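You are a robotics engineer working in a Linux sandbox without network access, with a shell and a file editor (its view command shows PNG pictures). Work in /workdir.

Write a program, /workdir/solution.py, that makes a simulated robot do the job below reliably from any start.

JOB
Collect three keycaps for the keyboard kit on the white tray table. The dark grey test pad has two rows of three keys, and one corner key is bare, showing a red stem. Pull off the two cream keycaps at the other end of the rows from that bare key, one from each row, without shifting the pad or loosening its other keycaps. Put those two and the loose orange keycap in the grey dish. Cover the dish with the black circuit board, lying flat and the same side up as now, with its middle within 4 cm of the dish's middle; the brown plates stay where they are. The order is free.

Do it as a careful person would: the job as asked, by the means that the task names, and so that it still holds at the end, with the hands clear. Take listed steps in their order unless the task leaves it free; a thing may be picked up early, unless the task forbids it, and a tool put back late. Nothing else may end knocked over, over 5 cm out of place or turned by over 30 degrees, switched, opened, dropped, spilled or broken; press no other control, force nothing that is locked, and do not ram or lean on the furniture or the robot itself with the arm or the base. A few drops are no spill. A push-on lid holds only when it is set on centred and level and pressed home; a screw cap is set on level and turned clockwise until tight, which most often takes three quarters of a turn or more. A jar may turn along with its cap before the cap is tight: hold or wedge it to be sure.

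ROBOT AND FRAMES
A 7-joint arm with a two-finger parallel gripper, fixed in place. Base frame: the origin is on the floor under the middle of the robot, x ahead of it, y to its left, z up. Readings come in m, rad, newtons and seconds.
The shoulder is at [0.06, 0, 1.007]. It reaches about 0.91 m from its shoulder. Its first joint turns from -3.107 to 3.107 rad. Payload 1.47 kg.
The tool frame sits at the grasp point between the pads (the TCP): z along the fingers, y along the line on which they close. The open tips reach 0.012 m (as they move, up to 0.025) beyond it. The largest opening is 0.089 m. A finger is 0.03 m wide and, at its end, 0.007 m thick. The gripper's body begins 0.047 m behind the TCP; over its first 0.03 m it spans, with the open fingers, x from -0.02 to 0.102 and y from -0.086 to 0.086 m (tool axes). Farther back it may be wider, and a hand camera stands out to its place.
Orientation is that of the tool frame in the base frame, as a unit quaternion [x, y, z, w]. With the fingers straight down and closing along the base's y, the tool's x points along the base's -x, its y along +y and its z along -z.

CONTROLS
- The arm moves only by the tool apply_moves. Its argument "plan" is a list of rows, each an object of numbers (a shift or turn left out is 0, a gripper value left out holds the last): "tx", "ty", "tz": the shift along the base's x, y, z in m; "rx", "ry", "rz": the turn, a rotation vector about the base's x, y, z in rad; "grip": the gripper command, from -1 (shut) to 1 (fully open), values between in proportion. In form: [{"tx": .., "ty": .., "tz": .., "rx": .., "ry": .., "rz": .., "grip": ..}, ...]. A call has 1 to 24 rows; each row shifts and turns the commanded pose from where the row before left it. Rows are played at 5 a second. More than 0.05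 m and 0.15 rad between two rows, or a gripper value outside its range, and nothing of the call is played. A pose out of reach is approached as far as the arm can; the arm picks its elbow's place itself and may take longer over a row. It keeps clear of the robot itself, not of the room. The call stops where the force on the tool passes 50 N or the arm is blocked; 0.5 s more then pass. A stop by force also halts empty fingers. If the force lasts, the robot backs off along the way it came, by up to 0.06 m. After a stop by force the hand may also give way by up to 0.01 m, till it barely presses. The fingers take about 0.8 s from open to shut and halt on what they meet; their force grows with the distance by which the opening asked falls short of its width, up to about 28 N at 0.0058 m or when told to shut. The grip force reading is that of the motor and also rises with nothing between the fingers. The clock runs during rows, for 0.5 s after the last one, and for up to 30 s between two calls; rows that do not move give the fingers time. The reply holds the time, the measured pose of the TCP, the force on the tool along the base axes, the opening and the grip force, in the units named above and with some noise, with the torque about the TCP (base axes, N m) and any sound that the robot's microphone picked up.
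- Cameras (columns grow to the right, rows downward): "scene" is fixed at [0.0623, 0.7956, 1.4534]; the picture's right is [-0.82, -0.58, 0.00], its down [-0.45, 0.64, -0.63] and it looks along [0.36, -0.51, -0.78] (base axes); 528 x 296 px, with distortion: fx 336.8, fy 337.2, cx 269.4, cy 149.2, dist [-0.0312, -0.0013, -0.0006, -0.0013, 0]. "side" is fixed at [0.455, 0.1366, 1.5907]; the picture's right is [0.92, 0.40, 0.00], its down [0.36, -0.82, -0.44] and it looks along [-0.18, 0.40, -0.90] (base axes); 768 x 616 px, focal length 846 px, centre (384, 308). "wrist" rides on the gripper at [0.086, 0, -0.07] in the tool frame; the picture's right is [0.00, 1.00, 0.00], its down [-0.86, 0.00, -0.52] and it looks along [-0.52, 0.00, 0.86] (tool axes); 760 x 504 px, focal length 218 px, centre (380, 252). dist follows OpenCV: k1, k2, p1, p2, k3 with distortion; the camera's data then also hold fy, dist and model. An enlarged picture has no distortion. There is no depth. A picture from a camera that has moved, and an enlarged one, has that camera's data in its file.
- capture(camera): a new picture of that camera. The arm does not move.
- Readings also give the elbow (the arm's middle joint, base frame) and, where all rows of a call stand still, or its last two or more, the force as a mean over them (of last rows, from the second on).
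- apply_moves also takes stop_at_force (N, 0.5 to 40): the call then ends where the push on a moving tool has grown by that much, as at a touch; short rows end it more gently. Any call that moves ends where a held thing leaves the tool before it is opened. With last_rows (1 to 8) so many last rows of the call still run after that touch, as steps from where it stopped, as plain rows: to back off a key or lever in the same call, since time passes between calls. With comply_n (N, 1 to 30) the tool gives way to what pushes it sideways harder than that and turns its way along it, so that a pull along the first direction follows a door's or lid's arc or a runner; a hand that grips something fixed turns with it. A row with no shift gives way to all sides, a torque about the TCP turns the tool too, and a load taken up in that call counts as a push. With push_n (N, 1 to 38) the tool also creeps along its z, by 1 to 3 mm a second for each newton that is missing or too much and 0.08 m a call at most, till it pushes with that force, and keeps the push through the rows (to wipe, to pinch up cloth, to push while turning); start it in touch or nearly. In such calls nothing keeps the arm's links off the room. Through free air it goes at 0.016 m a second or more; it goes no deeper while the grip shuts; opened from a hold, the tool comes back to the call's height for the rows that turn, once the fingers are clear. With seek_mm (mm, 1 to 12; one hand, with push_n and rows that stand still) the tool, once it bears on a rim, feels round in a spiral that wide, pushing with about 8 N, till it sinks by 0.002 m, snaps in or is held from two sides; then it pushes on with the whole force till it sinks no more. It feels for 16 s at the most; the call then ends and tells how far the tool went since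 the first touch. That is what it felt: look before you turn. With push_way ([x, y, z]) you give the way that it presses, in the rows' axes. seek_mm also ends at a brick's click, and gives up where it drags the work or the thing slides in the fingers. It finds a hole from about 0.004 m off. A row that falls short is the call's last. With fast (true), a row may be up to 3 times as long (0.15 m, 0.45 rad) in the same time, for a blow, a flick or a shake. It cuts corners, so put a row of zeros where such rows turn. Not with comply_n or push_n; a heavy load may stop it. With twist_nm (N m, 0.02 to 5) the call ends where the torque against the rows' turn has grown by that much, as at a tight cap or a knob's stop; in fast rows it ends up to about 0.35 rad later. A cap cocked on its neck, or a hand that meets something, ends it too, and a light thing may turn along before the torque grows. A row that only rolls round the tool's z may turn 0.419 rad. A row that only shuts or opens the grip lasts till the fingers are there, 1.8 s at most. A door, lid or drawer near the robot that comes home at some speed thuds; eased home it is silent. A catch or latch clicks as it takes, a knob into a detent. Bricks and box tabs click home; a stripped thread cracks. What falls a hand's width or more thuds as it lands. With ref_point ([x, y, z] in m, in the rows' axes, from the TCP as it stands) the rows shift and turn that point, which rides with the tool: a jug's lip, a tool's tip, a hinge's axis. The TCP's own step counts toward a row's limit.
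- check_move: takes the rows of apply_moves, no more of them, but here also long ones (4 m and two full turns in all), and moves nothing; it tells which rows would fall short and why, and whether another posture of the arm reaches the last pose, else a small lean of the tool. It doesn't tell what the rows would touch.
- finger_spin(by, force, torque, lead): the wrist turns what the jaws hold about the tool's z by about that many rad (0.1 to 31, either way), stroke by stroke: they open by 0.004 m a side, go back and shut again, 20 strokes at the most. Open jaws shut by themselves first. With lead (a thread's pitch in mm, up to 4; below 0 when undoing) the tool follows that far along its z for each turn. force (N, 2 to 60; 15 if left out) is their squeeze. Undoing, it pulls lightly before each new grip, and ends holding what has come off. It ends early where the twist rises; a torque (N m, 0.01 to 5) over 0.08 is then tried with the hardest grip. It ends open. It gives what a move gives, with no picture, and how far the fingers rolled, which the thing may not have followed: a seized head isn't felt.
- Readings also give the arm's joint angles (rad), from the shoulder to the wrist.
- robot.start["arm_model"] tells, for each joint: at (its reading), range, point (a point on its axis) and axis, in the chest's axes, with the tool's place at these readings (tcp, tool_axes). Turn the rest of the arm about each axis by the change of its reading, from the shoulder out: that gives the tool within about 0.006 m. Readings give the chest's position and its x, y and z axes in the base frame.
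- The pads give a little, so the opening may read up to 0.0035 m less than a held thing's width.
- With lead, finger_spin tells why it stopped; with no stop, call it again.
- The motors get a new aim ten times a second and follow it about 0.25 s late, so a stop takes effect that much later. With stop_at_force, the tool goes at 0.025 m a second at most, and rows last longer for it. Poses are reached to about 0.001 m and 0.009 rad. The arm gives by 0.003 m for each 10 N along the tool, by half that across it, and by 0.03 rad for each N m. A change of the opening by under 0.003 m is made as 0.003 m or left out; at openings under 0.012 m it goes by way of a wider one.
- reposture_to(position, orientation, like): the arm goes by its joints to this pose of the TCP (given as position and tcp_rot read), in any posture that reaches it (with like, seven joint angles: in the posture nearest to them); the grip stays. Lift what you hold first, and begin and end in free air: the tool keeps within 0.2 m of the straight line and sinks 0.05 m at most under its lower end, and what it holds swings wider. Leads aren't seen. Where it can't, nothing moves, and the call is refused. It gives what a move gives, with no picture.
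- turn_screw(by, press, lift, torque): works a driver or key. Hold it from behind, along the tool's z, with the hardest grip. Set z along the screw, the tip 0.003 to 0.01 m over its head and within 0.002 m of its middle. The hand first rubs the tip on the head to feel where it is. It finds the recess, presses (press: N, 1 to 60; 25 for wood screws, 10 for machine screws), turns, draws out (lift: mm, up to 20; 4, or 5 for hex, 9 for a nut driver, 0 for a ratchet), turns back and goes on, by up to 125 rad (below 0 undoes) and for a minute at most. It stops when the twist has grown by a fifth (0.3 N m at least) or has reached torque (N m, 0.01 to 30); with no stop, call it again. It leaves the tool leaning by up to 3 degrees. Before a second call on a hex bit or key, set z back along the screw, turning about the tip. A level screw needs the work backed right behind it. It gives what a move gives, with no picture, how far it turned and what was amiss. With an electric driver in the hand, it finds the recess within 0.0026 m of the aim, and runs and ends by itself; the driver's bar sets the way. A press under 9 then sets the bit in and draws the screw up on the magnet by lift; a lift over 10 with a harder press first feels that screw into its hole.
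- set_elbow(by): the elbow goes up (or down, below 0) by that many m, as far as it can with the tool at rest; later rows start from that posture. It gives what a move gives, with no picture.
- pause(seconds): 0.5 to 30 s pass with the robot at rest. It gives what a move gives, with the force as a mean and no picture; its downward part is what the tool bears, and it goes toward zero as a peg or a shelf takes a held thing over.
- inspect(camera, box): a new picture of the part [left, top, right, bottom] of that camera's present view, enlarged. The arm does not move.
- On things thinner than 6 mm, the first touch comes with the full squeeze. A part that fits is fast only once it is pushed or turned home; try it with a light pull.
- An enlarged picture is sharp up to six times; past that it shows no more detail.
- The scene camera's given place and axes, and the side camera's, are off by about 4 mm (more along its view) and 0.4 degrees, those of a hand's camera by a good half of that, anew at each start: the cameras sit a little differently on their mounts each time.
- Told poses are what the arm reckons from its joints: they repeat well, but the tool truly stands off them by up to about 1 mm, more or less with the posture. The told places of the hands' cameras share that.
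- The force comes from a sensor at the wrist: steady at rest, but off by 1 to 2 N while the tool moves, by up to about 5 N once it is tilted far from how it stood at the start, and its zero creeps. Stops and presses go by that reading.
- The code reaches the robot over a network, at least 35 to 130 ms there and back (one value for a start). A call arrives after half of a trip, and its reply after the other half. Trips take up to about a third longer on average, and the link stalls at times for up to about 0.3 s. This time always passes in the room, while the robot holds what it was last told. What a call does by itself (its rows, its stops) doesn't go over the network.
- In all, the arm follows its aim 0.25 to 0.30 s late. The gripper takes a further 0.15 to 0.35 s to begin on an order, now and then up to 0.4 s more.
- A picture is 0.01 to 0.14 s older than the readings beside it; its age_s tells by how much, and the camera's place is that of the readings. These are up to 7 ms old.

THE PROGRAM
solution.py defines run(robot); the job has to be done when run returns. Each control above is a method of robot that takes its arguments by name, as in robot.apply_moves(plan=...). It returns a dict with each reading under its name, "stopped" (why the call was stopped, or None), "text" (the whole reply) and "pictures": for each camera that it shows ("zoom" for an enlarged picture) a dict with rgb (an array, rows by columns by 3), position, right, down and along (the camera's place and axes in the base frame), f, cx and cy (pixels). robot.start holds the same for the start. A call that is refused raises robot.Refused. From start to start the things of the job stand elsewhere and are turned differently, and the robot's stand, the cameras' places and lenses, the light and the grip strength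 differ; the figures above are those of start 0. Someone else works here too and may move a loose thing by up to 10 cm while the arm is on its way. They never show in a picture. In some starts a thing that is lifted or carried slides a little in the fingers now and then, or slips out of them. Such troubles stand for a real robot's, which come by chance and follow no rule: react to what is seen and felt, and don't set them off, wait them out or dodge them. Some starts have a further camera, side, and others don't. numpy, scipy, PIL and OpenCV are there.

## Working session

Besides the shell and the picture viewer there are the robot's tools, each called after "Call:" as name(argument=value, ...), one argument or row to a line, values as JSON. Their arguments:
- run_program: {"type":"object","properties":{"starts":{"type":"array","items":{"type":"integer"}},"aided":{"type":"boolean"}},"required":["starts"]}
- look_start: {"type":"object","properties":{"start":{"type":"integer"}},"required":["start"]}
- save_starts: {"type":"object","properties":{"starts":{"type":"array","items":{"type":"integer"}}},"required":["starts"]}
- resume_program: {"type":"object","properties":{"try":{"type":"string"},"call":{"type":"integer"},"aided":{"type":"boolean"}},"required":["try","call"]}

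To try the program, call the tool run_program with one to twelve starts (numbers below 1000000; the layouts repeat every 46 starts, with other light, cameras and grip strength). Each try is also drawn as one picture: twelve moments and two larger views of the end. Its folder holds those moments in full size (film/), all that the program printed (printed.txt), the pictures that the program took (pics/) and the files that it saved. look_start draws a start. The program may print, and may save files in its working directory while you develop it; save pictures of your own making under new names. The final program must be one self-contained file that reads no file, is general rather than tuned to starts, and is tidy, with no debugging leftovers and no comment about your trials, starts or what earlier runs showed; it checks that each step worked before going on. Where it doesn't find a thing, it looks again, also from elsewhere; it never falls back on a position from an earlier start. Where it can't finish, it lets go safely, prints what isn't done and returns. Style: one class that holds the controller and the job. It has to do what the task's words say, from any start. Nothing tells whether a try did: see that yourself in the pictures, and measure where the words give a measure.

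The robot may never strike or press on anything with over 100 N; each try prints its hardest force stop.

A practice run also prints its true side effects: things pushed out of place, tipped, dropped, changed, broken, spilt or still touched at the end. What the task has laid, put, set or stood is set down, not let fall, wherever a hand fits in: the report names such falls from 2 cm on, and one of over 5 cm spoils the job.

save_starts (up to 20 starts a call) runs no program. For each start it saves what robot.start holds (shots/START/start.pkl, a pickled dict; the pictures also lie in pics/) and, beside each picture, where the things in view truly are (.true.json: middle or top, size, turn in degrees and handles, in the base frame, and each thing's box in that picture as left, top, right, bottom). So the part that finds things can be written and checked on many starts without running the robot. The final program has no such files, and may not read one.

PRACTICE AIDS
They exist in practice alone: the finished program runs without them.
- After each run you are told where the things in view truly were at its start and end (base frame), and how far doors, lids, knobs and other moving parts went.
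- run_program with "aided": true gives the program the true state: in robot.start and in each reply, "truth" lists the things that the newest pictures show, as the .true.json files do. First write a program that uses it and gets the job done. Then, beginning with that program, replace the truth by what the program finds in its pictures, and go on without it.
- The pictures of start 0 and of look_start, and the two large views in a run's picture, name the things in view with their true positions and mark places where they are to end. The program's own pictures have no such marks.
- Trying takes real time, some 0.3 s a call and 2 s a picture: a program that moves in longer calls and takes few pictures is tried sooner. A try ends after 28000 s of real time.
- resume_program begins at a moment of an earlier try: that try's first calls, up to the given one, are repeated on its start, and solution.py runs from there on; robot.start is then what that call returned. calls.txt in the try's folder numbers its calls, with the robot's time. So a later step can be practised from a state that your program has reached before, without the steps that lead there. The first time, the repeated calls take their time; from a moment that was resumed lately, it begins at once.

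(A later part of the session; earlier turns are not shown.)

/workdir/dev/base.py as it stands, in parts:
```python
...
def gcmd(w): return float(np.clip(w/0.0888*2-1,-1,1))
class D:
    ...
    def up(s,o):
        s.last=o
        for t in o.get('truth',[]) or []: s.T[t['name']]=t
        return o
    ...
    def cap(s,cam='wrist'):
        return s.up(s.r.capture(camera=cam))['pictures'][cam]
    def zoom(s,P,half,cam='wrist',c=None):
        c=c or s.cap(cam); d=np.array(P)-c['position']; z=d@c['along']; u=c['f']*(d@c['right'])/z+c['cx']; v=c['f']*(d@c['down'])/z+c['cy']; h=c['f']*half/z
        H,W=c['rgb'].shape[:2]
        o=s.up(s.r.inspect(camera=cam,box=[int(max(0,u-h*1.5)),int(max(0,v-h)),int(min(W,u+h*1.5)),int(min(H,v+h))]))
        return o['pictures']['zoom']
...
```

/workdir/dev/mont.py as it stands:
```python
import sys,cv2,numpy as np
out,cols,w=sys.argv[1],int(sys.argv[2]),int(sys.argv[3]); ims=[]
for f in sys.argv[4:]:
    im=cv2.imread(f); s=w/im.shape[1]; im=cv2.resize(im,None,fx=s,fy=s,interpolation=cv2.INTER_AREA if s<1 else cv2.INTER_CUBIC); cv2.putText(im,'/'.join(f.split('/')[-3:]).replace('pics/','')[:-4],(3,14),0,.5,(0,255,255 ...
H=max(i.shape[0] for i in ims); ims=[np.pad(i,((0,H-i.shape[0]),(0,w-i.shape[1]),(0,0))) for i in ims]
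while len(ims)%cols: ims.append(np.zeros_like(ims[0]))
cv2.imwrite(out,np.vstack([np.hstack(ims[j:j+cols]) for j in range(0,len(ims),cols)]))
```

```bash
cd /workdir; sed -n 700,1045p dev/sol.py; cat dev/hook.py dev/build.sh dev/off.py dev/base.py
```

```text
        red, green, blue = np.moveaxis(np.log(image + 8), -1, 0)
        return np.minimum(red - blue, 3.5 * (red - green)) - 2 * np.maximum(red - green - 0.85, 0)

    def pad_case(self):
        return self.pad[0] + self.pad[1] @ (PAD_MIDDLE - KEY_HEIGHT * UP), self.pad[1]

    def floor_at(self, point):
        """The height of whatever a small thing at this place lies on."""
        if self.dish and self.box_distance(point, self.dish, DISH_HALF) < 0:
            return self.level + DISH_FLOOR
        if self.pad and self.box_distance(point, self.pad_case(), PAD_HALF) < 0:
            middle, axes = self.pad_case()
            return middle[2] - (point - middle)[:2] @ axes[:2, 2] / axes[2, 2]
        if self.box_distance(point, self.plates, PLATES_HALF) < -0.004:
            return self.level + BOARD_HEIGHT
        return self.level

    def clearance(self, points, floor, others):
        """The distance of points from everything that stands higher than a floor."""
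        things = [(-self.box_distance(points, self.tray, TRAY_HALF - TRAY_RIM_WIDTH), TRAY_RIM_HEIGHT),
                  (self.box_distance(points, self.plates, PLATES_HALF), BOARD_HEIGHT)]
        if self.dish:
            wall = np.maximum(self.box_distance(points, self.dish, DISH_HALF + 0.001),
                              -self.box_distance(points, self.dish, DISH_HALF - DISH_WALL))
            things.append((wall, DISH_HEIGHT))
        if self.pad:
            things += [(self.box_distance(points, self.pad_case(), PAD_HALF), PAD_HEIGHT),
                       (self.box_distance(points, self.pad, KEY_PITCH * np.array([1.5, 1])), np.inf)]
        things += [(np.linalg.norm(points[..., :2] - other[:2], axis=-1) - 0.012, np.inf) for other in others]
        return np.min([distance for distance, height in things if self.level + height > floor + 0.002], 0)

    def finger_prints(self, opening):
        """Points along the edges of both fingertips, in the frame that tool() takes."""
        return np.array([(x, side * y, 0) for x in np.linspace(-0.5, 0.5, 7) * FINGER_WIDTH for side in (1, -1)
                         for y in (opening / 2, opening / 2 + FINGER_THICKNESS)])

    def spot_orange(self, view):
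        """The orange cap's rough place in a wide view, or None."""
        places = self.grid(self.lifted(self.tray[0], self.level + 0.006), 0.25, 0.001)
        image, seen = self.sample(view, places)
        colour = cv2.blur(self.orangeness(image), (7, 7))
        ring = cv2.getStructuringElement(cv2.MORPH_ELLIPSE, (47, 47)).astype(np.float32)
        ring[7:-7, 7:-7] = 0
        scores = cv2.erode(colour, np.ones((5, 5))) - cv2.filter2D(colour, -1, ring / ring.sum())
        scores *= seen & (self.box_distance(places, self.tray, TRAY_HALF) < -0.01)
        return places[np.unravel_index(np.argmax(scores), scores.shape)] if scores.max() > 0.55 else None

    def fit_cap(self, view, places, blot, floor):
        """Fit a cap's silhouette to a blot. Returns the overlap, the cap's foot and its yaw."""
        spacing, eye = np.linalg.norm(places[0, 1] - places[0, 0]), view["position"]
        corners = np.array([(x * width / 2, y * width / 2, z) for x in (1, -1) for y in (1, -1)
                            for width, z in ((CAP_WIDTH, 0), (CAP_TOP_WIDTH, CAP_HEIGHT))])
        start = self.lifted(places[blot].mean(0), floor)

        def mismatch(guess):
            rays = start + self.lifted(guess) / 1000 + corners @ self.yawed(guess[2] / 10).T - eye
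            flat = eye[:2] + rays[:, :2] * (places[0, 0, 2] - eye[2]) / rays[:, 2:]
            hull = cv2.convexHull(np.round((flat - places[0, 0, :2]) / spacing * 16).astype(np.int32))
            shape = cv2.fillConvexPoly(np.zeros(blot.shape, np.uint8), hull, 1, cv2.LINE_8, 4) > 0
            return 1 - (shape & blot).sum() / (shape | blot).sum()

        guess = min((np.array([0, 0, turn]) for turn in np.arange(0, 15.7, 1.5)), key=mismatch)
        fit = minimize(mismatch, guess, method="Nelder-Mead", options={
            "initial_simplex": guess + 1.5 * np.eye(4, 3, -1), "xatol": 0.05, "fatol": 1e-3})
        return 1 - fit.fun, start + self.lifted(fit.x) / 1000, fit.x[2] / 10

    def measure_orange(self, view, near):
        """The orange cap's foot and yaw in a close view, or None."""
        floor = self.floor_at(near)
        places = self.grid(self.lifted(near, floor + CAP_HEIGHT / 2), 0.035, 0.0003)
        image, seen = self.sample(view, places)
        colour = cv2.GaussianBlur(self.orangeness(image), (0, 0), 1) * seen
        colour *= self.box_distance(places, self.tray, TRAY_HALF) < -0.003
        blots = (colour > max(0.6 * np.percentile(colour, 98) + 0.1, 0.6)).astype(np.uint8)
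        blots = cv2.morphologyEx(blots, cv2.MORPH_OPEN, np.ones((5, 5), np.uint8))
        contours = cv2.findContours(blots, cv2.RETR_EXTERNAL, cv2.CHAIN_APPROX_SIMPLE)[0]
        if not contours:
            return None
        blot = cv2.drawContours(np.zeros_like(blots), [max(contours, key=cv2.contourArea)], 0, 1, -1) > 0
        overlap, foot, yaw = self.fit_cap(view, places, blot, floor)
        return (foot, yaw) if overlap > 0.65 else None

    def plan_grasp(self, foot, yaw, others, failed):
        """The grasp nearest to square and centred that leaves room for the fingers."""
        best = (np.inf,)
        for quarter in range(4):
            effort = 0.3 * self.wrist_turn(foot, yaw + quarter * np.pi / 2)[1]
            for skew in np.radians(np.arange(-45, 46, 5)):
                axes = self.yawed(yaw + quarter * np.pi / 2 + skew)
                opening = CAP_WIDTH * (np.cos(skew) + abs(np.sin(skew))) + 0.008
                for offset in np.arange(-0.01, 0.0101, 0.002):
                    place = foot + offset * axes[:, 0]
                    room = self.clearance(place + self.finger_prints(opening) @ axes.T, foot[2], others).min()
                    cost = (effort + 12 * abs(skew) + 400 * abs(offset) + 5000 * max(0.003 - room, 0)
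                            + 100 * max(0.01 - room, 0) + 5000 * max(self.overreach(place + 0.025 * UP), 0))
                    cost += sum(20 for spot, turn in failed if np.linalg.norm(spot - place) < 0.005
                                and abs(self.wrap(turn - self.yaw_of(axes), np.pi)) < 0.3)
                    if cost < best[0]:
                        best = (cost, place, axes, opening)
        return best[1:]

    def pick_cap(self, near, measure, failed):
        """Pick up the loose cap near a place. Returns whether it hangs in the fingers."""
        view = self.view_from_above(near, 0.07, 0.06)
        self.fit_tray(view)
        cap = measure(view, near)
        for _ in range(3):
            if cap is None:
                return False
            place, axes, opening = self.plan_grasp(*cap, [], failed)
            self.set_opening(0.06)
            if not self.travel(self.lifted(place, self.carry_height() + 0.03), self.tool(axes)):
                failed.append((place, self.yaw_of(axes)))
                return False
            planned, cap = cap, measure(self.look(cap[0], 0.045), cap[0])
            if cap is not None and np.linalg.norm(cap[0] - planned[0]) < 0.004:
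                break
        else:
            return False
        failed.append((place, self.yaw_of(axes)))
        place = place + axes[:, 1] * ((cap[0] - planned[0]) @ axes[:, 1])
        self.set_opening(opening)
        self.move(place + (0.022 + self.tip_reach(opening)) * UP, self.tool(axes), step=0.01, tolerance=0.0007)
        if self.touch_down(place) > 0.004:
            return False
        self.play([self.row(0.0008 * UP)])
        self.set_opening(0)
        if self.opening < 0.007:
            self.set_opening(opening)
            return False
        self.move(self.lifted(self.position, self.carry_height() + self.tip_reach(self.opening)), step=0.008)
        return self.opening > 0.007

    def plan_release(self, opening):
        """The free place in the dish, in its own frame, and the tool's axes for letting go there."""
        middle, frame = self.dish
        others = [middle + frame @ spot for spot in self.in_dish]
        footprint = np.vstack([self.finger_prints(opening), self.finger_prints(0)])
        best = (np.inf,)
        for quarter in range(4):
            axes = frame @ self.yawed(quarter * np.pi / 2)
            effort = self.wrist_turn(middle, self.yaw_of(axes))[1]
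            for spot in self.grid(np.zeros(3), 0.036, 0.003).reshape(-1, 3):
                place = middle + frame @ spot
                room = self.clearance(place + footprint @ axes.T, self.level + DISH_FLOOR, others).min()
                cost = (effort + 2000 * max(0.009 - room, 0) + 5000 * max(self.overreach(place + 0.03 * UP), 0)
                        - (0 if others else 60 * np.linalg.norm(spot)))
                if cost < best[0] and self.box_distance(place, self.dish, DISH_HALF) < -0.015:
                    best = (cost, spot, axes)
        return best[1:]

    def put_in_dish(self):
        """Carry what is held low to the dish and set it down. Returns whether it got there."""
        held, release = self.opening, self.opening + 0.008
        for _ in range(4):
            spot, axes = self.plan_release(release)
            arrived = self.move(self.lifted(self.dish[0] + self.dish[1] @ spot, self.position[2]),
                                self.tool(axes), step=0.02)
            if self.opening < held - 0.004 and self.opening < 0.007 + 0.024 * (held > 0.03):
                return False
            drift = self.track_dish()
            if arrived and drift is not None and drift < 0.006:
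                break
        self.touch_down(self.lifted(self.position, self.level + DISH_FLOOR))
        self.set_opening(release)
        self.in_dish += [spot + self.dish[1].T @ axes @ [0.008, side * KEY_PITCH / 2, 0]
                         for side in (1, -1)] if held > 0.03 else [spot]
        self.move(self.position + 0.03 * UP, step=0.01)
        return True

    # ----------------------------------------------------------------- the board

    def measure_board(self):
        """Measure the board's whole pose from two sides. Returns whether it was seen well."""
        middle, axes = self.board
        axes = self.easiest(middle, self.yawed(self.yaw_of(axes)))
        views = []
        for side in sorted((1, -1), key=lambda side: side * axes[:, 1] @ (middle - self.position)):
            place = middle + 0.02 * axes[:, 0] + side * 0.04 * axes[:, 1] + 0.12 * UP
            self.travel(self.within_reach(place), self.tool(axes))
            views.append(self.look(middle, 0.125))
        score, pose = self.spot_board(views[1], middle, 0.04, 0.002, self.level + np.array([0.005, 0.018]))
        if score < 0.55:
            return False
        for _ in range(3):
            agreement, pose = self.fit_board(views, pose, may_tilt=True)
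        if agreement > 0.6:
            self.board = pose
        return agreement > 0.6

    def find_board(self):
        if self.measure_board():
            return True
        for view in self.surveys():
            score, pose = self.spot_board(view, self.tray[0], 0.2, 0.003, self.level + np.array([0.005, 0.018]))
            if score > 0.65:
                self.board = pose
                if self.measure_board():
                    return True
        return False

    def lift_board(self, along):
        """Pinch the board by its long edges, no deeper than it is thick, and lift it."""
        middle, axes = self.board
        if self.tilt_of(axes) < np.radians(2):
            axes = self.yawed(self.yaw_of(axes))
        normal, spot = axes[:, 2], middle + along * axes[:, 0]
        rotation = self.tool(self.easiest(spot, axes))
        self.set_opening(0.066)
        if not self.travel(spot + (0.025 + self.tip_reach(0.066)) * normal, rotation):
            return False
        agreement, pose = self.fit_board([self.look()], (middle, axes))
        if agreement < 0.6 or np.linalg.norm((pose[0] - middle)[:2]) > 0.004:
            return False
        self.move(spot + (0.008 + self.tip_reach(0.066)) * normal, rotation, step=0.01, tolerance=0.0006)
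        rest = self.force()
        error = self.touch_down(spot, normal)
        if abs(error) > 0.0045:
            return False
        spot = spot + error * normal
        self.play([self.row(0.002 * normal)])
        for depth in BOARD_THICKNESS + np.array([0.0003, 0.0009]):
            self.set_opening(0.084)
            self.move(spot + (self.tip_reach(BOARD_WIDTH) - depth) * normal, rotation, 0.003, 0.0004)
            self.set_opening(BOARD_WIDTH - 0.008)
            if (self.force() - rest) @ normal > 0.6:
                break
        if abs(self.opening - BOARD_WIDTH) > 0.003:
            self.set_opening(FULL_OPENING)
            return False
        self.grasp = (self.rotation.inv().apply(middle + error * normal - self.position),
                      self.rotation.inv().as_matrix() @ axes)
        self.play([self.row(0.002 * normal)] * 3)
        height = self.level + DISH_HEIGHT + 0.006 + self.tip_reach(BOARD_WIDTH)
        self.move(self.lifted(self.position, max(height, self.position[2])), step=0.004)
        self.move(self.lifted(self.position, height), self.tool(self.yawed(self.heading)), step=0.004)
        return abs(self.opening - BOARD_WIDTH) < 0.003

    def held_board(self):
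        return self.position + self.rotation.apply(self.grasp[0]), self.rotation.as_matrix() @ self.grasp[1]

    def plan_cover(self, axes):
        """Where to grip a board along its length, where to lay its middle, and how it is turned there."""
        middle, frame = self.dish
        frame = frame @ self.yawed(np.pi * (frame[:, 0] @ axes[:, 0] < 0))
        height = self.level + DISH_HEIGHT + 0.025
        points = self.lifted(self.along_outline(BOARD_OUTLINE, 0.01)[0])

        def cost(choice):
            along, shift = choice
            place = middle + shift * frame[:, 0]
            room = self.clearance(place + points @ frame.T, self.level + DISH_HEIGHT, []).min()
            return (abs(along - 0.003) + abs(shift) + 10 * max(0.004 - room, 0)
                    + 20 * max(self.overreach(self.lifted(place + along * frame[:, 0], height)), 0))

        grips = np.arange(-0.045, 0.036, 0.004) if self.grasp is None else [-self.grasp[0] @ self.grasp[1][:, 0]]
        along, shift = min(((along, shift) for along in grips for shift in np.arange(-0.021, 0.022, 0.003)), key=cost)
        return along, middle + shift * frame[:, 0], frame

    def lay_board(self):
        """Carry the board just above the rim and set it down on the dish."""
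        for _ in range(4):
            along, place, frame = self.plan_cover(self.held_board()[1])
            rotation = Rotation.from_matrix(frame @ self.grasp[1].T)
            self.move(self.lifted(place + along * frame[:, 0], self.position[2]), rotation, step=0.012)
            if abs(self.opening - BOARD_WIDTH) > 0.003:
                return
            middle, axes = self.held_board()
            drift = self.track_dish(middle + self.lifted(BOARD_OUTLINE * [1.03, 1.06]) @ axes.T)
            if drift is None or drift < 0.008:
                break
        self.touch_down(self.lifted(self.position, self.level + DISH_HEIGHT))
        self.board = self.held_board()
        self.set_opening(FULL_OPENING)
        self.move(self.position + 0.02 * UP, step=0.005)

    def dish_is_covered(self):
        middle, axes = self.board
        return (np.linalg.norm((middle - self.dish[0])[:2]) < 0.032 and self.tilt_of(axes) < np.radians(3)
                and abs(middle[2] - self.dish[0][2] - BOARD_THICKNESS) < 0.004)

    # ------------------------------------------------------------------- the job

    def collect_cream_caps(self):
        for attempt in range(4):
            self.pad = None
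            for view in self.surveys():
                self.spot_tray(view)
                self.dish = self.spot_dish(view, self.tray[0], 0.2) or self.dish
                self.pad = self.spot_pad(view)
                if self.pad and self.dish:
                    break
            else:
                return False
            if not self.measure_pad():
                continue
            if self.pull_end_caps(9 + 3 * attempt):
                self.put_in_dish()
            if any(self.bare_stems()):
                break
        return all(self.bare_stems())

    def collect_orange_cap(self):
        failed = []
        for attempt in range(5):
            for view in self.surveys():
                self.spot_tray(view)
                self.dish = self.spot_dish(view, self.tray[0], 0.2) or self.dish
                near = self.spot_orange(view)
                if near is not None:
                    break
            else:
                return False
            if self.box_distance(near, self.dish, DISH_HALF) < 0:
                return True
            if self.pick_cap(near, self.measure_orange, failed):
                self.put_in_dish()
        return False

    def cover_dish(self):
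        for attempt in range(5):
            self.grasp = None
            if attempt == 0 and self.find_dish() is None:
                return False
            if not self.find_board():
                return False
            if attempt:
                middle, axes = self.board
                self.track_dish(middle + self.lifted(BOARD_OUTLINE * [1.03, 1.06]) @ axes.T)
                if self.dish_is_covered():
                    return True
            if self.lift_board(self.plan_cover(self.board[1])[0]):
                self.lay_board()
        return False

    def run(self):
        if not self.find_tray():
            print("Not done: the tray was not found.")
            return
        print("cream", self.collect_cream_caps())
        print("orange", self.collect_orange_cap())
        print("cover", self.cover_dish())


def run(robot):
    KeycapJob(robot).run()


# ======================= practice-only logging =======================
import time as _time, traceback as _tb
_LOG = open("log.txt", "w")
def _fmt(v):
    if isinstance(v, dict): return "view" if "rgb" in v else str(list(v))
    if isinstance(v, Rotation): return "R(%.0f,tilt %.1f)" % (np.degrees(KeycapJob.yaw_of((v*FINGERS_DOWN.inv()).as_matrix())), np.degrees(KeycapJob.tilt_of((v*FINGERS_DOWN.inv()).as_matrix())))
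    if isinstance(v, np.ndarray):
        if v.shape == (3, 3): return "A(%.1f,tilt %.1f)" % (np.degrees(KeycapJob.yaw_of(v)), np.degrees(KeycapJob.tilt_of(v)))
        return str(np.round(v, 4).tolist()) if v.size < 8 else "arr%s" % (v.shape,)
    if isinstance(v, (tuple, list)): return "(" + ",".join(_fmt(x) for x in v[:8]) + ")"
    if isinstance(v, (float, np.floating)): return "%.4f" % v
    return str(v)[:40]
class _Spy:
    WATCH = ("orange keycap", "grey test dish", "black circuit board", "six-key test pad", "keycap one", "keycap four", "keycap two", "keycap five", "brown stepped plate")
    def __init__(s, robot): s._r = robot; s.start = robot.start; s.Refused = robot.Refused; s.n = 0; s.T = {}; s.see(robot.start)
    def see(s, o):
        for t in o.get("truth", []) or []:
            if t["name"] in s.WATCH and "centre" in t:
                v = (t["centre"], t.get("yaw"), t.get("tilt")); old = s.T.get(t["name"])
                if old is None or np.abs(np.subtract(old[0], v[0])).max() > 0.0011 or abs((old[2] or 0)-(v[2] or 0)) > 1:
                    print("      TRUTH", t["name"], v, file=_LOG); s.T[t["name"]] = v
    def __getattr__(s, name):
        f = getattr(s._r, name)
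        def call(**kw):
            o = f(**kw); s.n += 1
            if "position" in o:
                print("    #%d %s%s t%.0f p%s F%s M%s w%.4f g%.0f j7 %.2f%s%s" % (s.n, name[:5], len(kw.get("plan", [])) or "", o["clock"], o["position"], o.get("mean force", o["ft_force"]), o["wrist_torque"], o["gripper_width"], o["gripper_force"], o["joint angles"][6],
                      " STOP " + o["stopped"][:60] if o["stopped"] else "", "".join(" SOUND %s" % v for k, v in o.items() if "sound" in k or "heard" in k)), file=_LOG, flush=True)
            else: print("    #%d %s %s" % (s.n, name, kw), file=_LOG, flush=True)
            s.see(o); return o
        return call
def _trace(name):
    f = getattr(KeycapJob, name)
    def g(self, *a, **k):
        r = f(self, *a, **k); print("%s -> %s" % (name, _fmt(r)), file=_LOG, flush=True); return r
    setattr(KeycapJob, name, g)
for _n in """match_outline fit_outline spot_pad fit_pad measure_pad bare_stems straddle_end_keys lever_caps pull_end_caps spot_orange fit_cap plan_grasp pick_cap plan_release
 put_in_dish track_dish touch_down measure_board lift_board plan_cover lay_board dish_is_covered find_tray dish_contents spot_cream""".split():
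    if hasattr(KeycapJob, _n): _trace(_n)
def run(robot):
    job = KeycapJob(_Spy(robot))
    try: globals().get("_main", KeycapJob.run)(job)
    except Exception: print("".join(l for l in _tb.format_exc().splitlines(True) if "solution.py" in l or not l.startswith(" ")))
    print("t=%.0f calls=%d level=%s" % (job.reading["clock"], job.robot.n, job.level))
#!/bin/sh
# usage: build.sh [extra.py]  -> solution.py with logging
cd /workdir; cat dev/sol.py dev/hook.py $1 > solution.py; python3 -m py_compile solution.py && echo built
import sys,time,types; sys.path.insert(0,'/workdir/dev')
from dat import *
from common import load,pic
from sol import *
np.set_printoptions(suppress=True,precision=4,linewidth=200)
def job(i=0):
    s,T=load(i); return KeycapJob(types.SimpleNamespace(start=s))
import numpy as np, cv2, pickle, time
from scipy.spatial.transform import Rotation as Rot
DOWN=Rot.from_quat([0,1,0,0])
def Rz(a): return Rot.from_rotvec([0,0,a])
def ext(w): return 0.012+np.sqrt(0.055**2-(w/2-0.009)**2)-0.042039
def gcmd(w): return float(np.clip(w/0.0888*2-1,-1,1))
class D:
    def __init__(s,robot):
        s.r=robot; s.last=robot.start; s.p=np.array(s.last['position']); s.R=Rot.from_quat(s.last['tcp_rot']); s.T={}; s.up(s.last); s.n=0
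    def up(s,o):
        s.last=o
        for t in o.get('truth',[]) or []: s.T[t['name']]=t
        return o
    def say(s,tag=''):
        o=s.last; print(tag,'t',o['clock'],'p',o['position'],'F',o['ft_force'],'M',o['wrist_torque'],'w',o['gripper_width'],'gf',o['gripper_force'],'stop',o['stopped'], {k:v for k,v in o.items() if 'sound' in k or 'mean' in k})
    def sync(s):
        s.p=np.array(s.last['position']); s.R=Rot.from_quat(s.last['tcp_rot'])
    def go(s,p=None,R=None,w=None,step=0.04,hold=0,**kw):
        p=s.p if p is None else np.array(p,float); R=s.R if R is None else R
        d=p-s.p; rv=(R*s.R.inv()).as_rotvec()
        n=max(1,int(np.ceil(max(np.linalg.norm(d)/step,np.linalg.norm(rv)/0.14))))
        row=dict(zip(['tx','ty','tz','rx','ry','rz'],map(float,np.r_[d,rv]/n)))
        if w is not None: row['grip']=gcmd(w)
        rows=[row]*n+[{'tx':0.0}]*hold
        while rows:
            o=s.up(s.r.apply_moves(plan=rows[:24],**kw)); rows=rows[24:]
            if o['stopped']: s.sync(); return o
        s.p,s.R=p,R
        return o
    def cap(s,cam='wrist'):
        return s.up(s.r.capture(camera=cam))['pictures'][cam]
    def zoom(s,P,half,cam='wrist',c=None):
        c=c or s.cap(cam); d=np.array(P)-c['position']; z=d@c['along']; u=c['f']*(d@c['right'])/z+c['cx']; v=c['f']*(d@c['down'])/z+c['cy']; h=c['f']*half/z
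        H,W=c['rgb'].shape[:2]
        o=s.up(s.r.inspect(camera=cam,box=[int(max(0,u-h*1.5)),int(max(0,v-h)),int(min(W,u+h*1.5)),int(min(H,v+h))]))
        return o['pictures']['zoom']
    def camat(s,P,R,dist):
        "TCP position that puts P on the camera axis at this distance"
        return np.array(P)-R.apply(np.array([0.086,0,-0.07])+dist*np.array([-0.518,0,0.855]))
def tr(d,*names):
    d.cap()
    print('     ',' | '.join(f"{t['name'][-8:]} {t.get('centre')} {t.get('yaw')} {t.get('tilt')}" for t in d.last['truth'] if any(t['name'].endswith(n) for n in names)))
KEYS=('four','one','five','two','test pad')
```

```bash
cd /workdir; grep -v "brown" runs/012_start2/log.txt | sed -n 1,110p | cut -c1-220; ls runs/012_start2 runs/012_start2/pics | head -40
```

```text
      TRUTH keycap four ([0.501, 0.415, 0.765], 0.0, 0)
      TRUTH keycap one ([0.501, 0.434, 0.765], 0.0, 0)
      TRUTH orange keycap ([0.409, 0.385, 0.744], -156.0, 0)
      TRUTH black circuit board ([0.287, 0.518, 0.747], -90.0, 0)
      TRUTH grey test dish ([0.405, 0.5, 0.749], -90.0, 0)
      TRUTH six-key test pad ([0.52, 0.45, 0.751], 0.0, 0)
      TRUTH keycap five ([0.52, 0.415, 0.765], 0.0, 0)
      TRUTH keycap two ([0.52, 0.434, 0.765], 0.0, 0)
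match_outline -> (0.7931,([0.2051, 0.5399, 0.6527],A(90.0,tilt 0.0)))
match_outline -> (0.8630,([0.2601, 0.5249, 0.7127],A(90.0,tilt 0.0)))
match_outline -> (0.8658,([0.3201, 0.5199, 0.7727],A(90.0,tilt 0.0)))
match_outline -> (0.6243,([0.4951, 0.1499, 0.6527],A(-30.0,tilt 0.0)))
match_outline -> (0.8355,([0.2851, 0.5349, 0.7127],A(90.0,tilt 0.0)))
match_outline -> (0.8401,([0.2901, 0.5049, 0.7727],A(90.0,tilt 0.0)))
match_outline -> (0.8193,([0.3001, 0.5149, 0.6527],A(90.0,tilt 0.0)))
match_outline -> (0.8767,([0.2901, 0.5199, 0.7127],A(90.0,tilt 0.0)))
match_outline -> (0.8960,([0.2851, 0.5199, 0.7727],A(90.0,tilt 0.0)))
    #1 apply7 t4 p[0.2847, 0.5201, 0.9631] F[-0.1, -0.1, 0.0] M[0.01, -0.02, 0.0] w0.0888 g0 j7 -1.93
    #2 capture {'camera': 'wrist'}
match_outline -> (0.7818,([0.2971, 0.5319, 0.7127],A(90.0,tilt 0.0)))
match_outline -> (0.8293,([0.2931, 0.5199, 0.7327],A(90.0,tilt 0.0)))
match_outline -> (0.8843,([0.2851, 0.5199, 0.7527],A(90.0,tilt 0.0)))
match_outline -> (0.7791,([0.2771, 0.5199, 0.7727],A(90.0,tilt 0.0)))
match_outline -> (0.6250,([0.2691, 0.5279, 0.7927],A(96.0,tilt 0.0)))
match_outline -> (0.5184,([0.3931, 0.4839, 0.8127],A(156.0,tilt 0.0)))
match_outline -> (0.5386,([0.2971, 0.3599, 0.8327],A(0.0,tilt 0.0)))
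    #3 inspect {'camera': 'wrist', 'box': [279, 66, 479, 275]}
fit_outline -> (0.9121,([0.2872, 0.5202, 0.7468],A(92.2,tilt 0.0)))
fit_outline -> (0.9066,([0.2872, 0.5202, 0.7467],A(92.2,tilt 0.0)))
match_outline -> (0.8179,([0.3952, 0.6002, 0.7541],A(0.0,tilt 0.0)))
find_tray -> True
    #4 apply5 t8 p[0.4157, 0.4803, 0.9783] F[-0.2, 0.5, -0.2] M[-0.08, -0.03, 0.0] w0.0888 g0 j7 -2.16
    #5 capture {'camera': 'wrist'}
match_outline -> (0.7392,([0.3992, 0.5962, 0.7541],A(0.0,tilt 0.0)))
match_outline -> (0.9289,([0.4052, 0.5032, 0.7571],A(90.0,tilt 0.0)))
spot_pad -> ([0.5187, 0.4257, 0.7691],A(3.0,tilt 0.0))
    #6 apply24 t14 p[0.5192, 0.425, 0.8886] F[0.1, 0.0, -0.2] M[-0.01, 0.02, 0.01] w0.0888 g0 j7 0.56
    #7 inspect {'camera': 'wrist', 'box': [325, 169, 431, 267]}
    #8 apply3 t16 p[0.5179, 0.4258, 0.8294] F[0.2, 0.2, 0.2] M[-0.03, 0.03, 0.01] w0.0888 g0 j7 0.53
    #9 inspect {'camera': 'wrist', 'box': [308, 186, 448, 307]}
    #10 apply13 t19 p[0.5196, 0.4252, 0.8299] F[0.6, 0.2, 0.4] M[-0.03, 0.1, 0.0] w0.0888 g0 j7 -0.91
    #11 inspect {'camera': 'wrist', 'box': [307, 186, 447, 307]}
    #12 apply13 t22 p[0.5188, 0.4261, 0.8289] F[0.5, 0.2, 0.2] M[-0.03, 0.07, 0.0] w0.0888 g0 j7 -2.35
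    #13 inspect {'camera': 'wrist', 'box': [308, 187, 448, 308]}
fit_pad -> (0.0001,([0.5209, 0.4252, 0.7696],A(0.2,tilt 0.4)),[-0.001, -0.0007, -0.0005, -0.0016, -0.0045, -0.0023])
measure_pad -> True
    #14 pause t24 p[0.5186, 0.4261, 0.8285] F[0.64, 0.12, 0.03] M[0.0, 0.09, 0.0] w0.0888 g0 j7 -2.35
    #15 apply2 t26 p[0.5186, 0.4261, 0.8285] F[0.64, 0.13, 0.04] M[0.0, 0.11, 0.0] w0.0468 g0 j7 -2.35
    #16 apply2 t27 p[0.4933, 0.4243, 0.8073] F[-0.2, 0.1, 0.2] M[-0.01, -0.04, 0.0] w0.0468 g0 j7 -2.28
    #17 apply2 t28 p[0.4945, 0.4255, 0.8076] F[0.0, 0.3, -0.1] M[-0.05, 0.0, 0.0] w0.0468 g0 j7 -2.28
    #18 apply2 t29 p[0.4935, 0.424, 0.8077] F[0.1, 0.2, 0.0] M[-0.03, 0.01, 0.01] w0.0468 g0 j7 -2.28
    #19 apply2 t30 p[0.4936, 0.425, 0.8073] F[0.4, 0.2, 0.1] M[-0.03, 0.06, 0.0] w0.0468 g0 j7 -2.28
    #20 inspect {'camera': 'wrist', 'box': [306, 246, 450, 353]}
straddle_end_keys -> False
pull_end_caps -> False
    #21 apply2 t31 p[0.4932, 0.4247, 0.8246] F[0.3, -0.2, 0.4] M[0.02, 0.05, -0.01] w0.0468 g0 j7 -2.27
    #22 apply3 t32 p[0.5567, 0.4254, 0.8594] F[0.0, -0.2, 0.4] M[0.03, 0.0, 0.01] w0.0468 g0 j7 -2.36
    #23 inspect {'camera': 'wrist', 'box': [297, 98, 458, 263]}
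bare_stems -> (False,False)
    #24 apply6 t34 p[0.4184, 0.4766, 0.9793] F[0.2, 0.0, 0.0] M[-0.01, 0.04, 0.01] w0.0468 g0 j7 -2.13
    #25 capture {'camera': 'wrist'}
match_outline -> (0.7312,([0.3992, 0.5962, 0.7541],A(0.0,tilt 0.0)))
match_outline -> (0.9180,([0.4052, 0.5002, 0.7571],A(90.0,tilt 0.0)))
spot_pad -> ([0.5182, 0.4297, 0.7691],A(0.0,tilt 0.0))
    #26 apply24 t41 p[0.5175, 0.4304, 0.8891] F[-0.2, 0.1, 0.2] M[-0.02, -0.03, 0.0] w0.0468 g0 j7 0.66
    #27 inspect {'camera': 'wrist', 'box': [327, 168, 432, 267]}
    #28 apply3 t42 p[0.5188, 0.4292, 0.8284] F[-0.1, 0.0, 0.2] M[-0.01, -0.02, 0.0] w0.0468 g0 j7 0.64
    #29 inspect {'camera': 'wrist', 'box': [308, 189, 449, 309]}
    #30 apply13 t46 p[0.5173, 0.4305, 0.8312] F[-0.1, 0.1, 0.0] M[-0.01, -0.01, 0.0] w0.0468 g0 j7 -0.80
    #31 inspect {'camera': 'wrist', 'box': [311, 188, 449, 307]}
    #32 apply13 t49 p[0.5188, 0.429, 0.8283] F[-0.3, 0.0, 0.5] M[0.01, -0.03, 0.0] w0.0468 g0 j7 -2.25
    #33 inspect {'camera': 'wrist', 'box': [310, 187, 450, 309]}
fit_pad -> (0.0001,([0.5209, 0.4251, 0.7698],A(0.2,tilt 0.4)),[-0.0, 0.0001, -0.0001, -0.0003, 0.0002, 0.0005])
measure_pad -> True
    #34 pause t51 p[0.5186, 0.429, 0.8283] F[-0.13, 0.27, 0.36] M[-0.03, -0.01, 0.0] w0.0468 g0 j7 -2.25
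    #35 apply2 t52 p[0.5186, 0.429, 0.8283] F[-0.12, 0.26, 0.4] M[-0.04, -0.02, 0.0] w0.0468 g0 j7 -2.25
    #36 apply2 t53 p[0.4935, 0.4247, 0.8074] F[0.1, -0.2, 0.0] M[0.03, 0.02, 0.0] w0.0468 g0 j7 -2.21
    #37 apply2 t54 p[0.4932, 0.425, 0.8074] F[0.0, 0.0, -0.4] M[0.01, 0.01, 0.0] w0.0468 g0 j7 -2.21
    #38 apply2 t55 p[0.4946, 0.4252, 0.8086] F[0.1, 0.1, -0.1] M[-0.02, 0.01, 0.0] w0.0468 g0 j7 -2.22
    #39 apply2 t56 p[0.4934, 0.424, 0.8073] F[-0.1, 0.3, -0.1] M[-0.05, -0.02, 0.0] w0.0468 g0 j7 -2.22
    #40 inspect {'camera': 'wrist', 'box': [307, 246, 452, 353]}
    #41 apply4 t58 p[0.494, 0.425, 0.7909] F[-0.1, 0.2, -0.2] M[-0.03, -0.01, 0.0] w0.0468 g0 j7 -2.20
    #42 apply2 t59 p[0.4939, 0.4249, 0.7909] F[0.0, 0.7, -0.3] M[-0.11, -0.01, 0.0] w0.0468 g0 j7 -2.21
    #43 apply2 t60 p[0.494, 0.4249, 0.7908] F[-0.1, 0.7, -0.2] M[-0.1, -0.02, 0.0] w0.0468 g0 j7 -2.21
    #44 apply2 t61 p[0.494, 0.4249, 0.7908] F[0.1, 0.6, -0.3] M[-0.09, 0.01, 0.0] w0.0468 g0 j7 -2.21
    #45 apply2 t62 p[0.4939, 0.4249, 0.7898] F[0.2, 0.53, 0.01] M[-0.09, 0.04, 0.0] w0.0415 g0 j7 -2.21
    #46 apply2 t63 p[0.4931, 0.425, 0.7875] F[0.4, 0.4, 0.0] M[-0.05, 0.05, 0.0] w0.0415 g0 j7 -2.21
    #47 apply24 t67 p[0.4935, 0.4254, 0.7803] F[0.1, 0.0, 0.6] M[-0.04, 0.03, 0.01] w0.0415 g0 j7 -2.20 STOP stopped in row 16: the force on the tool changed by as much 
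touch_down -> 0.0004
straddle_end_keys -> True
    #48 apply2 t69 p[0.4938, 0.4253, 0.7807] F[0.49, 0.13, 0.9] M[-0.23, 0.02, 0.04] w0.0367 g21 j7 -2.20 SOUND pop, pop
      TRUTH keycap one ([0.501, 0.435, 0.765], 1.0, 2)
    #49 pause t70 p[0.4938, 0.4253, 0.7807] F[1.15, 0.44, 1.32] M[-0.23, 0.03, 0.03] w0.0365 g21 j7 -2.20
      TRUTH keycap four ([0.501, 0.416, 0.765], 0.0, 2)
    #50 apply1 t71 p[0.4938, 0.4253, 0.7807] F[0.0, -0.2, 4.0] M[-0.3, 0.03, 0.01] w0.0365 g21 j7 -2.20
    #51 pause t72 p[0.4938, 0.4253, 0.7807] F[0.07, -0.37, 3.98] M[-0.28, 0.04, 0.04] w0.0365 g21 j7 -2.20
      TRUTH keycap one ([0.501, 0.435, 0.766], 1.0, 4)
    #52 apply1 t73 p[0.4938, 0.4253, 0.7807] F[-1.3, -1.9, 7.6] M[-0.32, 0.09, 0.04] w0.0365 g22 j7 -2.20
    #53 pause t74 p[0.4938, 0.4253, 0.7807] F[-1.39, -1.92, 7.45] M[-0.29, 0.07, 0.03] w0.0365 g22 j7 -2.20
    #54 apply1 t75 p[0.4929, 0.4252, 0.781] F[-1.3, -2.0, 9.4] M[-0.46, 0.44, -0.02] w0.0367 g22 j7 -2.18
      TRUTH keycap one ([0.501, 0.435, 0.766], 1.0, 2)
    #55 pause t76 p[0.4929, 0.4252, 0.781] F[-1.36, -2.08, 9.48] M[-0.43, 0.37, -0.01] w0.0365 g21 j7 -2.18
      TRUTH keycap one ([0.501, 0.435, 0.767], 1.0, 4)
    #56 apply1 t77 p[0.4924, 0.4257, 0.7816] F[0.4, 0.5, 1.3] M[-0.15, 0.15, -0.01] w0.0365 g21 j7 -2.16 STOP stopped in row 1: the held thing left the tool; the commande
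      TRUTH keycap four ([0.501, 0.416, 0.767], 0.0, 3)
    #57 pause t78 p[0.4923, 0.4257, 0.7816] F[-0.07, 0.34, 0.76] M[-0.15, 0.16, -0.02] w0.0365 g21 j7 -2.16
    #58 apply1 t79 p[0.4919, 0.4259, 0.7821] F[-0.4, -0.7, 3.2] M[-0.13, 0.29, 0.0] w0.0367 g21 j7 -2.13
    #59 pause t80 p[0.4919, 0.4259, 0.7821] F[-0.41, -0.46, 3.17] M[-0.15, 0.32, 0.0] w0.0367 g21 j7 -2.13
    #60 apply1 t81 p[0.4915, 0.4265, 0.7825] F[-1.2, -1.3, 6.9] M[-0.24, 0.4, -0.02] w0.0367 g22 j7 -2.10
      TRUTH keycap four ([0.501, 0.417, 0.768], -1.0, 5)
runs/012_start2:
calls.txt
film
film.png
log.txt
pics
printed.txt
solution.py

runs/012_start2/pics:
000_scene.json
000_scene.png
000_side.json
000_side.png
000_wrist.json
000_wrist.png
002_wrist.json
002_wrist.png
003_zoom.json
003_zoom.png
006_wrist.json
006_wrist.png
009_zoom.json
009_zoom.png
011_zoom.json
011_zoom.png
013_zoom.json
013_zoom.png
016_zoom.json
016_zoom.png
024_zoom.json
024_zoom.png
028_zoom.json
028_zoom.png
030_wrist.json
030_wrist.png
033_zoom.json
033_zoom.png
035_zoom.json
035_zoom.png
```

```bash
cd /workdir; cat > dev/exp1.py <<'EOF'

def snd(o): return [v for k,v in o.items() if 'sound' in k or 'heard' in k]
def st(d,tag):
    o=d.up(d.r.pause(seconds=0.5)); d.cap(); T=d.T
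    print(tag,'z%.4f'%o['position'][2],'F',o['mean force'],'w',o['gripper_width'],'g',o['gripper_force'],'|',' '.join('%s/%s'%(T[n]['centre'][2],T[n].get('tilt')) for n in ('keycap one','keycap four','six-key test pad') if n in T),d.heard,file=LOG,flush=True); d.heard=[]
LOG=open('log.txt','w')
def mv(d,rows,**k):
    o=d.up(d.r.apply_moves(plan=rows,**k)); d.heard+=snd(o)+([o['stopped'][:40]] if o['stopped'] else []); return o
def run(robot):
    d=D(robot); d.heard=[]
    st(d,'start')
    for w in (0.0358,0.035,0.034):
        mv(d,[{'grip':gcmd(0.042)},{'tx':0.}]); st(d,'open')
        mv(d,[{'grip':gcmd(w)},{'tx':0.}]); st(d,'grip %s'%w)
        for i in range(4):
            mv(d,[{'tz':0.002}]); st(d,' up')
        if d.T['six-key test pad']['centre'][2]<0.7525 and d.T['keycap one']['centre'][2]>0.77: break
        if d.T['six-key test pad']['centre'][2]<0.7525: mv(d,[{'grip':gcmd(0.042)},{'tx':0.}])
        mv(d,[{'tz':-0.001}]*8); st(d,'down')
EOF
cat dev/base.py dev/exp1.py > solution.py
```

```text
(no output)
```

Call:
resume_program(
  try="012_start2",
  call=48,
  aided=true,
)

```text
start 2: the program ran to its end; ended at 126 s after 65 calls; force stops 0; side effects: key pad is still touched; keycap is still touched; picture: runs/013_start2/film.png
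truly, at the start (base frame, m): keycap four middle [0.501, 0.415, 0.765], turned 0.0 degrees; test dish top [0.405, 0.5, 0.744], turned -90.0 degrees; keycap one middle [0.501, 0.434, 0.765], turned 0.0 degrees; orange keycap middle [0.409, 0.385, 0.744], turned -156.0 degrees; black circuit board middle [0.287, 0.518, 0.747], turned -90.0 degrees; grey test dish middle [0.405, 0.5, 0.749], turned -90.0 degrees; six-key test pad middle [0.52, 0.45, 0.751], turned 0.0 degrees; keycap five middle [0.52, 0.415, 0.765], turned 0.0 degrees; keycap two middle [0.52, 0.434, 0.765], turned 0.0 degrees; test key six middle [0.539, 0.415, 0.762], slid to -0.0 (shut 0.0, open 0.004); keycap three middle [0.539, 0.434, 0.765], turned 0.0 degrees; brown stepped plate middle [0.286, 0.516, 0.744], turned -90.0 degrees; brown stepped plate middle [0.286, 0.516, 0.741], turned -90.0 degrees; six-key test pad cord middle [0.53, 0.535, 0.766]; six-key test pad plug middle [0.52, 0.6, 0.761], turned 0.0 degrees; flat pin box middle [0.656, 0.418, 0.703], turned -110.0 degrees
truly, at the end (base frame, m): keycap four middle [0.502, 0.416, 0.767], turned 0.0 degrees; test dish top [0.405, 0.5, 0.744], turned -90.0 degrees; keycap one middle [0.502, 0.434, 0.769], turned 0.0 degrees; orange keycap middle [0.409, 0.385, 0.744], turned -156.0 degrees; black circuit board middle [0.287, 0.518, 0.747], turned -90.0 degrees; grey test dish middle [0.405, 0.5, 0.749], turned -90.0 degrees; six-key test pad middle [0.521, 0.451, 0.751], turned 0.0 degrees; keycap five middle [0.521, 0.416, 0.765], turned 0.0 degrees; keycap two middle [0.521, 0.435, 0.765], turned 0.0 degrees; keycap three middle [0.54, 0.435, 0.765], turned 0.0 degrees; test key six middle [0.54, 0.416, 0.762], slid to -0.0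 (shut 0.0, open 0.004); six-key test pad cord middle [0.531, 0.536, 0.767]; six-key test pad plug middle [0.52, 0.6, 0.761], turned 1.0 degrees; flat pin box middle [0.656, 0.418, 0.703], turned -110.0 degrees; white eraser middle [0.65, 0.481, 0.706], turned -90.0 degrees; small white carton middle [0.656, 0.522, 0.711], turned -88.0 degrees
truly, parts that move: test key six slides from 0 (shut) to 4 (open) mm: -0 at the start, -0 to -0 on the way, -0 at the end
```

```bash
cd /workdir; cat runs/013_start2/log.txt; ls runs/013_start2/pics | tail -5
```

```text
start z0.7810 F [1.14, 0.44, 1.32] w 0.0365 g 21.1 | 0.765/3 0.765/2 0.751/0 []
open z0.7806 F [-0.23, 0.29, 0.88] w 0.0425 g 0.1 | 0.765/0 0.765/0 0.751/0 ['snap, snap']
grip 0.0358 z0.7812 F [0.71, -0.52, 1.56] w 0.0367 g 2.8 | 0.765/0 0.765/0 0.751/0 []
 up z0.7822 F [-0.37, 0.02, -2.27] w 0.0367 g 2.5 | 0.766/1 0.766/1 0.752/1 []
 up z0.7847 F [0.08, 0.18, -2.61] w 0.0367 g 2.5 | 0.768/2 0.768/2 0.753/2 []
 up z0.7862 F [0.39, 0.61, -2.49] w 0.0367 g 2.7 | 0.769/3 0.77/3 0.754/3 []
 up z0.7885 F [-0.03, 0.29, -2.49] w 0.0365 g 2.3 | 0.77/4 0.771/4 0.755/4 []
down z0.7810 F [2.06, 0.18, 2.68] w 0.0365 g 1.9 | 0.762/0 0.762/0 0.751/0 ['click, click']
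open z0.7804 F [-0.49, 0.57, 1.38] w 0.042 g 0.2 | 0.765/0 0.765/0 0.751/0 []
grip 0.035 z0.7809 F [-0.42, -0.24, 2.56] w 0.0367 g 3.0 | 0.765/0 0.765/0 0.751/0 []
 up z0.7819 F [0.39, 0.13, -2.36] w 0.0367 g 2.6 | 0.766/0 0.766/0 0.752/0 []
 up z0.7842 F [-0.17, 0.09, -2.07] w 0.0367 g 2.7 | 0.769/5 0.768/2 0.753/2 ['pop']
 up z0.7861 F [-0.39, 0.2, -2.62] w 0.0367 g 3.6 | 0.771/3 0.77/3 0.754/3 []
 up z0.7878 F [0.11, 0.76, -2.38] w 0.0367 g 3.4 | 0.772/2 0.771/4 0.755/4 []
down z0.7809 F [1.79, 0.53, 1.95] w 0.0365 g 2.8 | 0.766/7 0.765/0 0.751/0 []
open z0.7805 F [-0.76, 0.61, 1.63] w 0.042 g 0.0 | 0.767/0 0.765/0 0.751/0 []
grip 0.034 z0.7808 F [-0.65, -1.13, 3.34] w 0.0365 g 4.9 | 0.767/4 0.765/0 0.751/0 []
 up z0.7820 F [-0.08, -0.43, -2.86] w 0.0367 g 4.9 | 0.768/1 0.766/1 0.752/1 []
 up z0.7844 F [0.3, 0.76, -2.45] w 0.0367 g 5.1 | 0.77/1 0.769/2 0.753/1 []
 up z0.7864 F [0.17, 0.21, -2.39] w 0.0367 g 5.3 | 0.772/1 0.771/2 0.754/3 []
 up z0.7877 F [0.45, 0.48, -2.99] w 0.0367 g 5.3 | 0.773/1 0.772/1 0.755/3 []
down z0.7810 F [-0.27, 0.14, 1.32] w 0.0343 g 0.1 | 0.769/10 0.767/5 0.751/0 []
127_wrist.png
131_wrist.json
131_wrist.png
134_wrist.json
134_wrist.png
```

```bash
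cd /workdir; sed -i '/^def run/,$d' dev/exp1.py; cp dev/exp1.py dev/exph.py; cat > dev/exp1.py <<'EOF'
def run(robot):
    d=D(robot); d.heard=[]
    st(d,'start')
    for i in range(2):
        mv(d,[{'tz':0.0015}]); st(d,' up')
    mv(d,[{'grip':gcmd(0.0345)},{'tx':0.}]); st(d,'relax')
    for i in range(5):
        mv(d,[{'tz':0.0015}]); st(d,' up')
    d.zoom([0.51,0.425,0.77],0.04,'side'); d.zoom([0.51,0.425,0.77],0.04,'wrist')
EOF
cat dev/base.py dev/exph.py dev/exp1.py > solution.py
```

```text
(no output)
```

Call:
resume_program(
  try="012_start2",
  call=48,
  aided=true,
)

```text
start 2: the program ran to its end; ended at 90 s after 30 calls; force stops 0; side effects: keycap is still touched; keycap is still touched; picture: runs/014_start2/film.png
truly, at the start (base frame, m): keycap four middle [0.501, 0.415, 0.765], turned 0.0 degrees; test dish top [0.405, 0.5, 0.744], turned -90.0 degrees; keycap one middle [0.501, 0.434, 0.765], turned 0.0 degrees; orange keycap middle [0.409, 0.385, 0.744], turned -156.0 degrees; black circuit board middle [0.287, 0.518, 0.747], turned -90.0 degrees; grey test dish middle [0.405, 0.5, 0.749], turned -90.0 degrees; six-key test pad middle [0.52, 0.45, 0.751], turned 0.0 degrees; keycap five middle [0.52, 0.415, 0.765], turned 0.0 degrees; keycap two middle [0.52, 0.434, 0.765], turned 0.0 degrees; test key six middle [0.539, 0.415, 0.762], slid to -0.0 (shut 0.0, open 0.004); keycap three middle [0.539, 0.434, 0.765], turned 0.0 degrees; brown stepped plate middle [0.286, 0.516, 0.744], turned -90.0 degrees; brown stepped plate middle [0.286, 0.516, 0.741], turned -90.0 degrees; six-key test pad cord middle [0.53, 0.535, 0.766]; six-key test pad plug middle [0.52, 0.6, 0.761], turned 0.0 degrees; flat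 pin box middle [0.656, 0.418, 0.703], turned -110.0 degrees
truly, at the end (base frame, m): keycap four middle [0.501, 0.417, 0.768], turned 0.0 degrees; test dish top [0.405, 0.5, 0.744], turned -90.0 degrees; keycap one middle [0.504, 0.435, 0.768], turned 4.0 degrees; orange keycap middle [0.409, 0.385, 0.744], turned -156.0 degrees; black circuit board middle [0.287, 0.518, 0.747], turned -90.0 degrees; grey test dish middle [0.405, 0.5, 0.749], turned -90.0 degrees; six-key test pad middle [0.52, 0.449, 0.751], turned 0.0 degrees; test key one middle [0.501, 0.433, 0.762], slid to -0.0 (shut 0.0, open 0.004); keycap two middle [0.52, 0.433, 0.765], turned 0.0 degrees; keycap five middle [0.52, 0.414, 0.765], turned 0.0 degrees; keycap three middle [0.539, 0.433, 0.765], turned 0.0 degrees; test key six middle [0.539, 0.414, 0.762], slid to -0.0 (shut 0.0, open 0.004); six-key test pad cord middle [0.53, 0.535, 0.766]; six-key test pad plug middle [0.52, 0.599, 0.761], turned 0.0 degrees; flat pin box middle [0.656, 0.418, 0.703], turned -110.0 degrees; white eraser middle [0.65, 0.481, 0.706], turned -90.0 degrees
truly, parts that move: test key six slides from 0 (shut) to 4 (open) mm: -0 at the start, -0 to -0 on the way, -0 at the end; test key one slides from 0 (shut) to 4 (open) mm: 0.2 at the start, -0 to 0.2 on the way, -0 at the end
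```

```bash
cd /workdir; cat $(ls -d runs/* | tail -1)/log.txt
```

```text
start z0.7810 F [1.14, 0.44, 1.32] w 0.0365 g 21.1 | 0.765/3 0.765/2 0.751/0 []
 up z0.7818 F [-0.37, 0.14, -3.26] w 0.0365 g 21.0 | 0.767/4 0.766/2 0.752/0 []
 up z0.7825 F [-0.18, 0.35, -3.13] w 0.0365 g 20.8 | 0.767/4 0.767/3 0.753/0 []
relax z0.7833 F [0.39, 0.21, -2.65] w 0.0365 g 4.5 | 0.768/4 0.768/5 0.751/0 []
 up z0.7847 F [0.17, 0.62, -2.5] w 0.0365 g 4.9 | 0.769/1 0.77/4 0.752/1 []
 up z0.7862 F [0.14, 0.31, -2.5] w 0.0365 g 4.4 | 0.771/1 0.771/4 0.753/1 []
 up z0.7877 F [0.37, 0.11, -2.75] w 0.0367 g 4.8 | 0.772/1 0.773/4 0.754/2 []
 up z0.7897 F [1.48, 0.53, 0.91] w 0.0353 g 2.6 | 0.768/35 0.767/37 0.751/0 []
 up z0.7905 F [-0.13, 0.55, 0.33] w 0.0353 g 1.7 | 0.768/34 0.768/40 0.751/0 []
```

```bash
cd /workdir; ls runs/014_start2/pics/*zoom.png | tail -2; python3 dev/mont.py dev/m.png 2 760 $(ls runs/014_start2/pics/*zoom.png | tail -2)
```

```text
runs/014_start2/pics/092_zoom.png
runs/014_start2/pics/094_zoom.png
```

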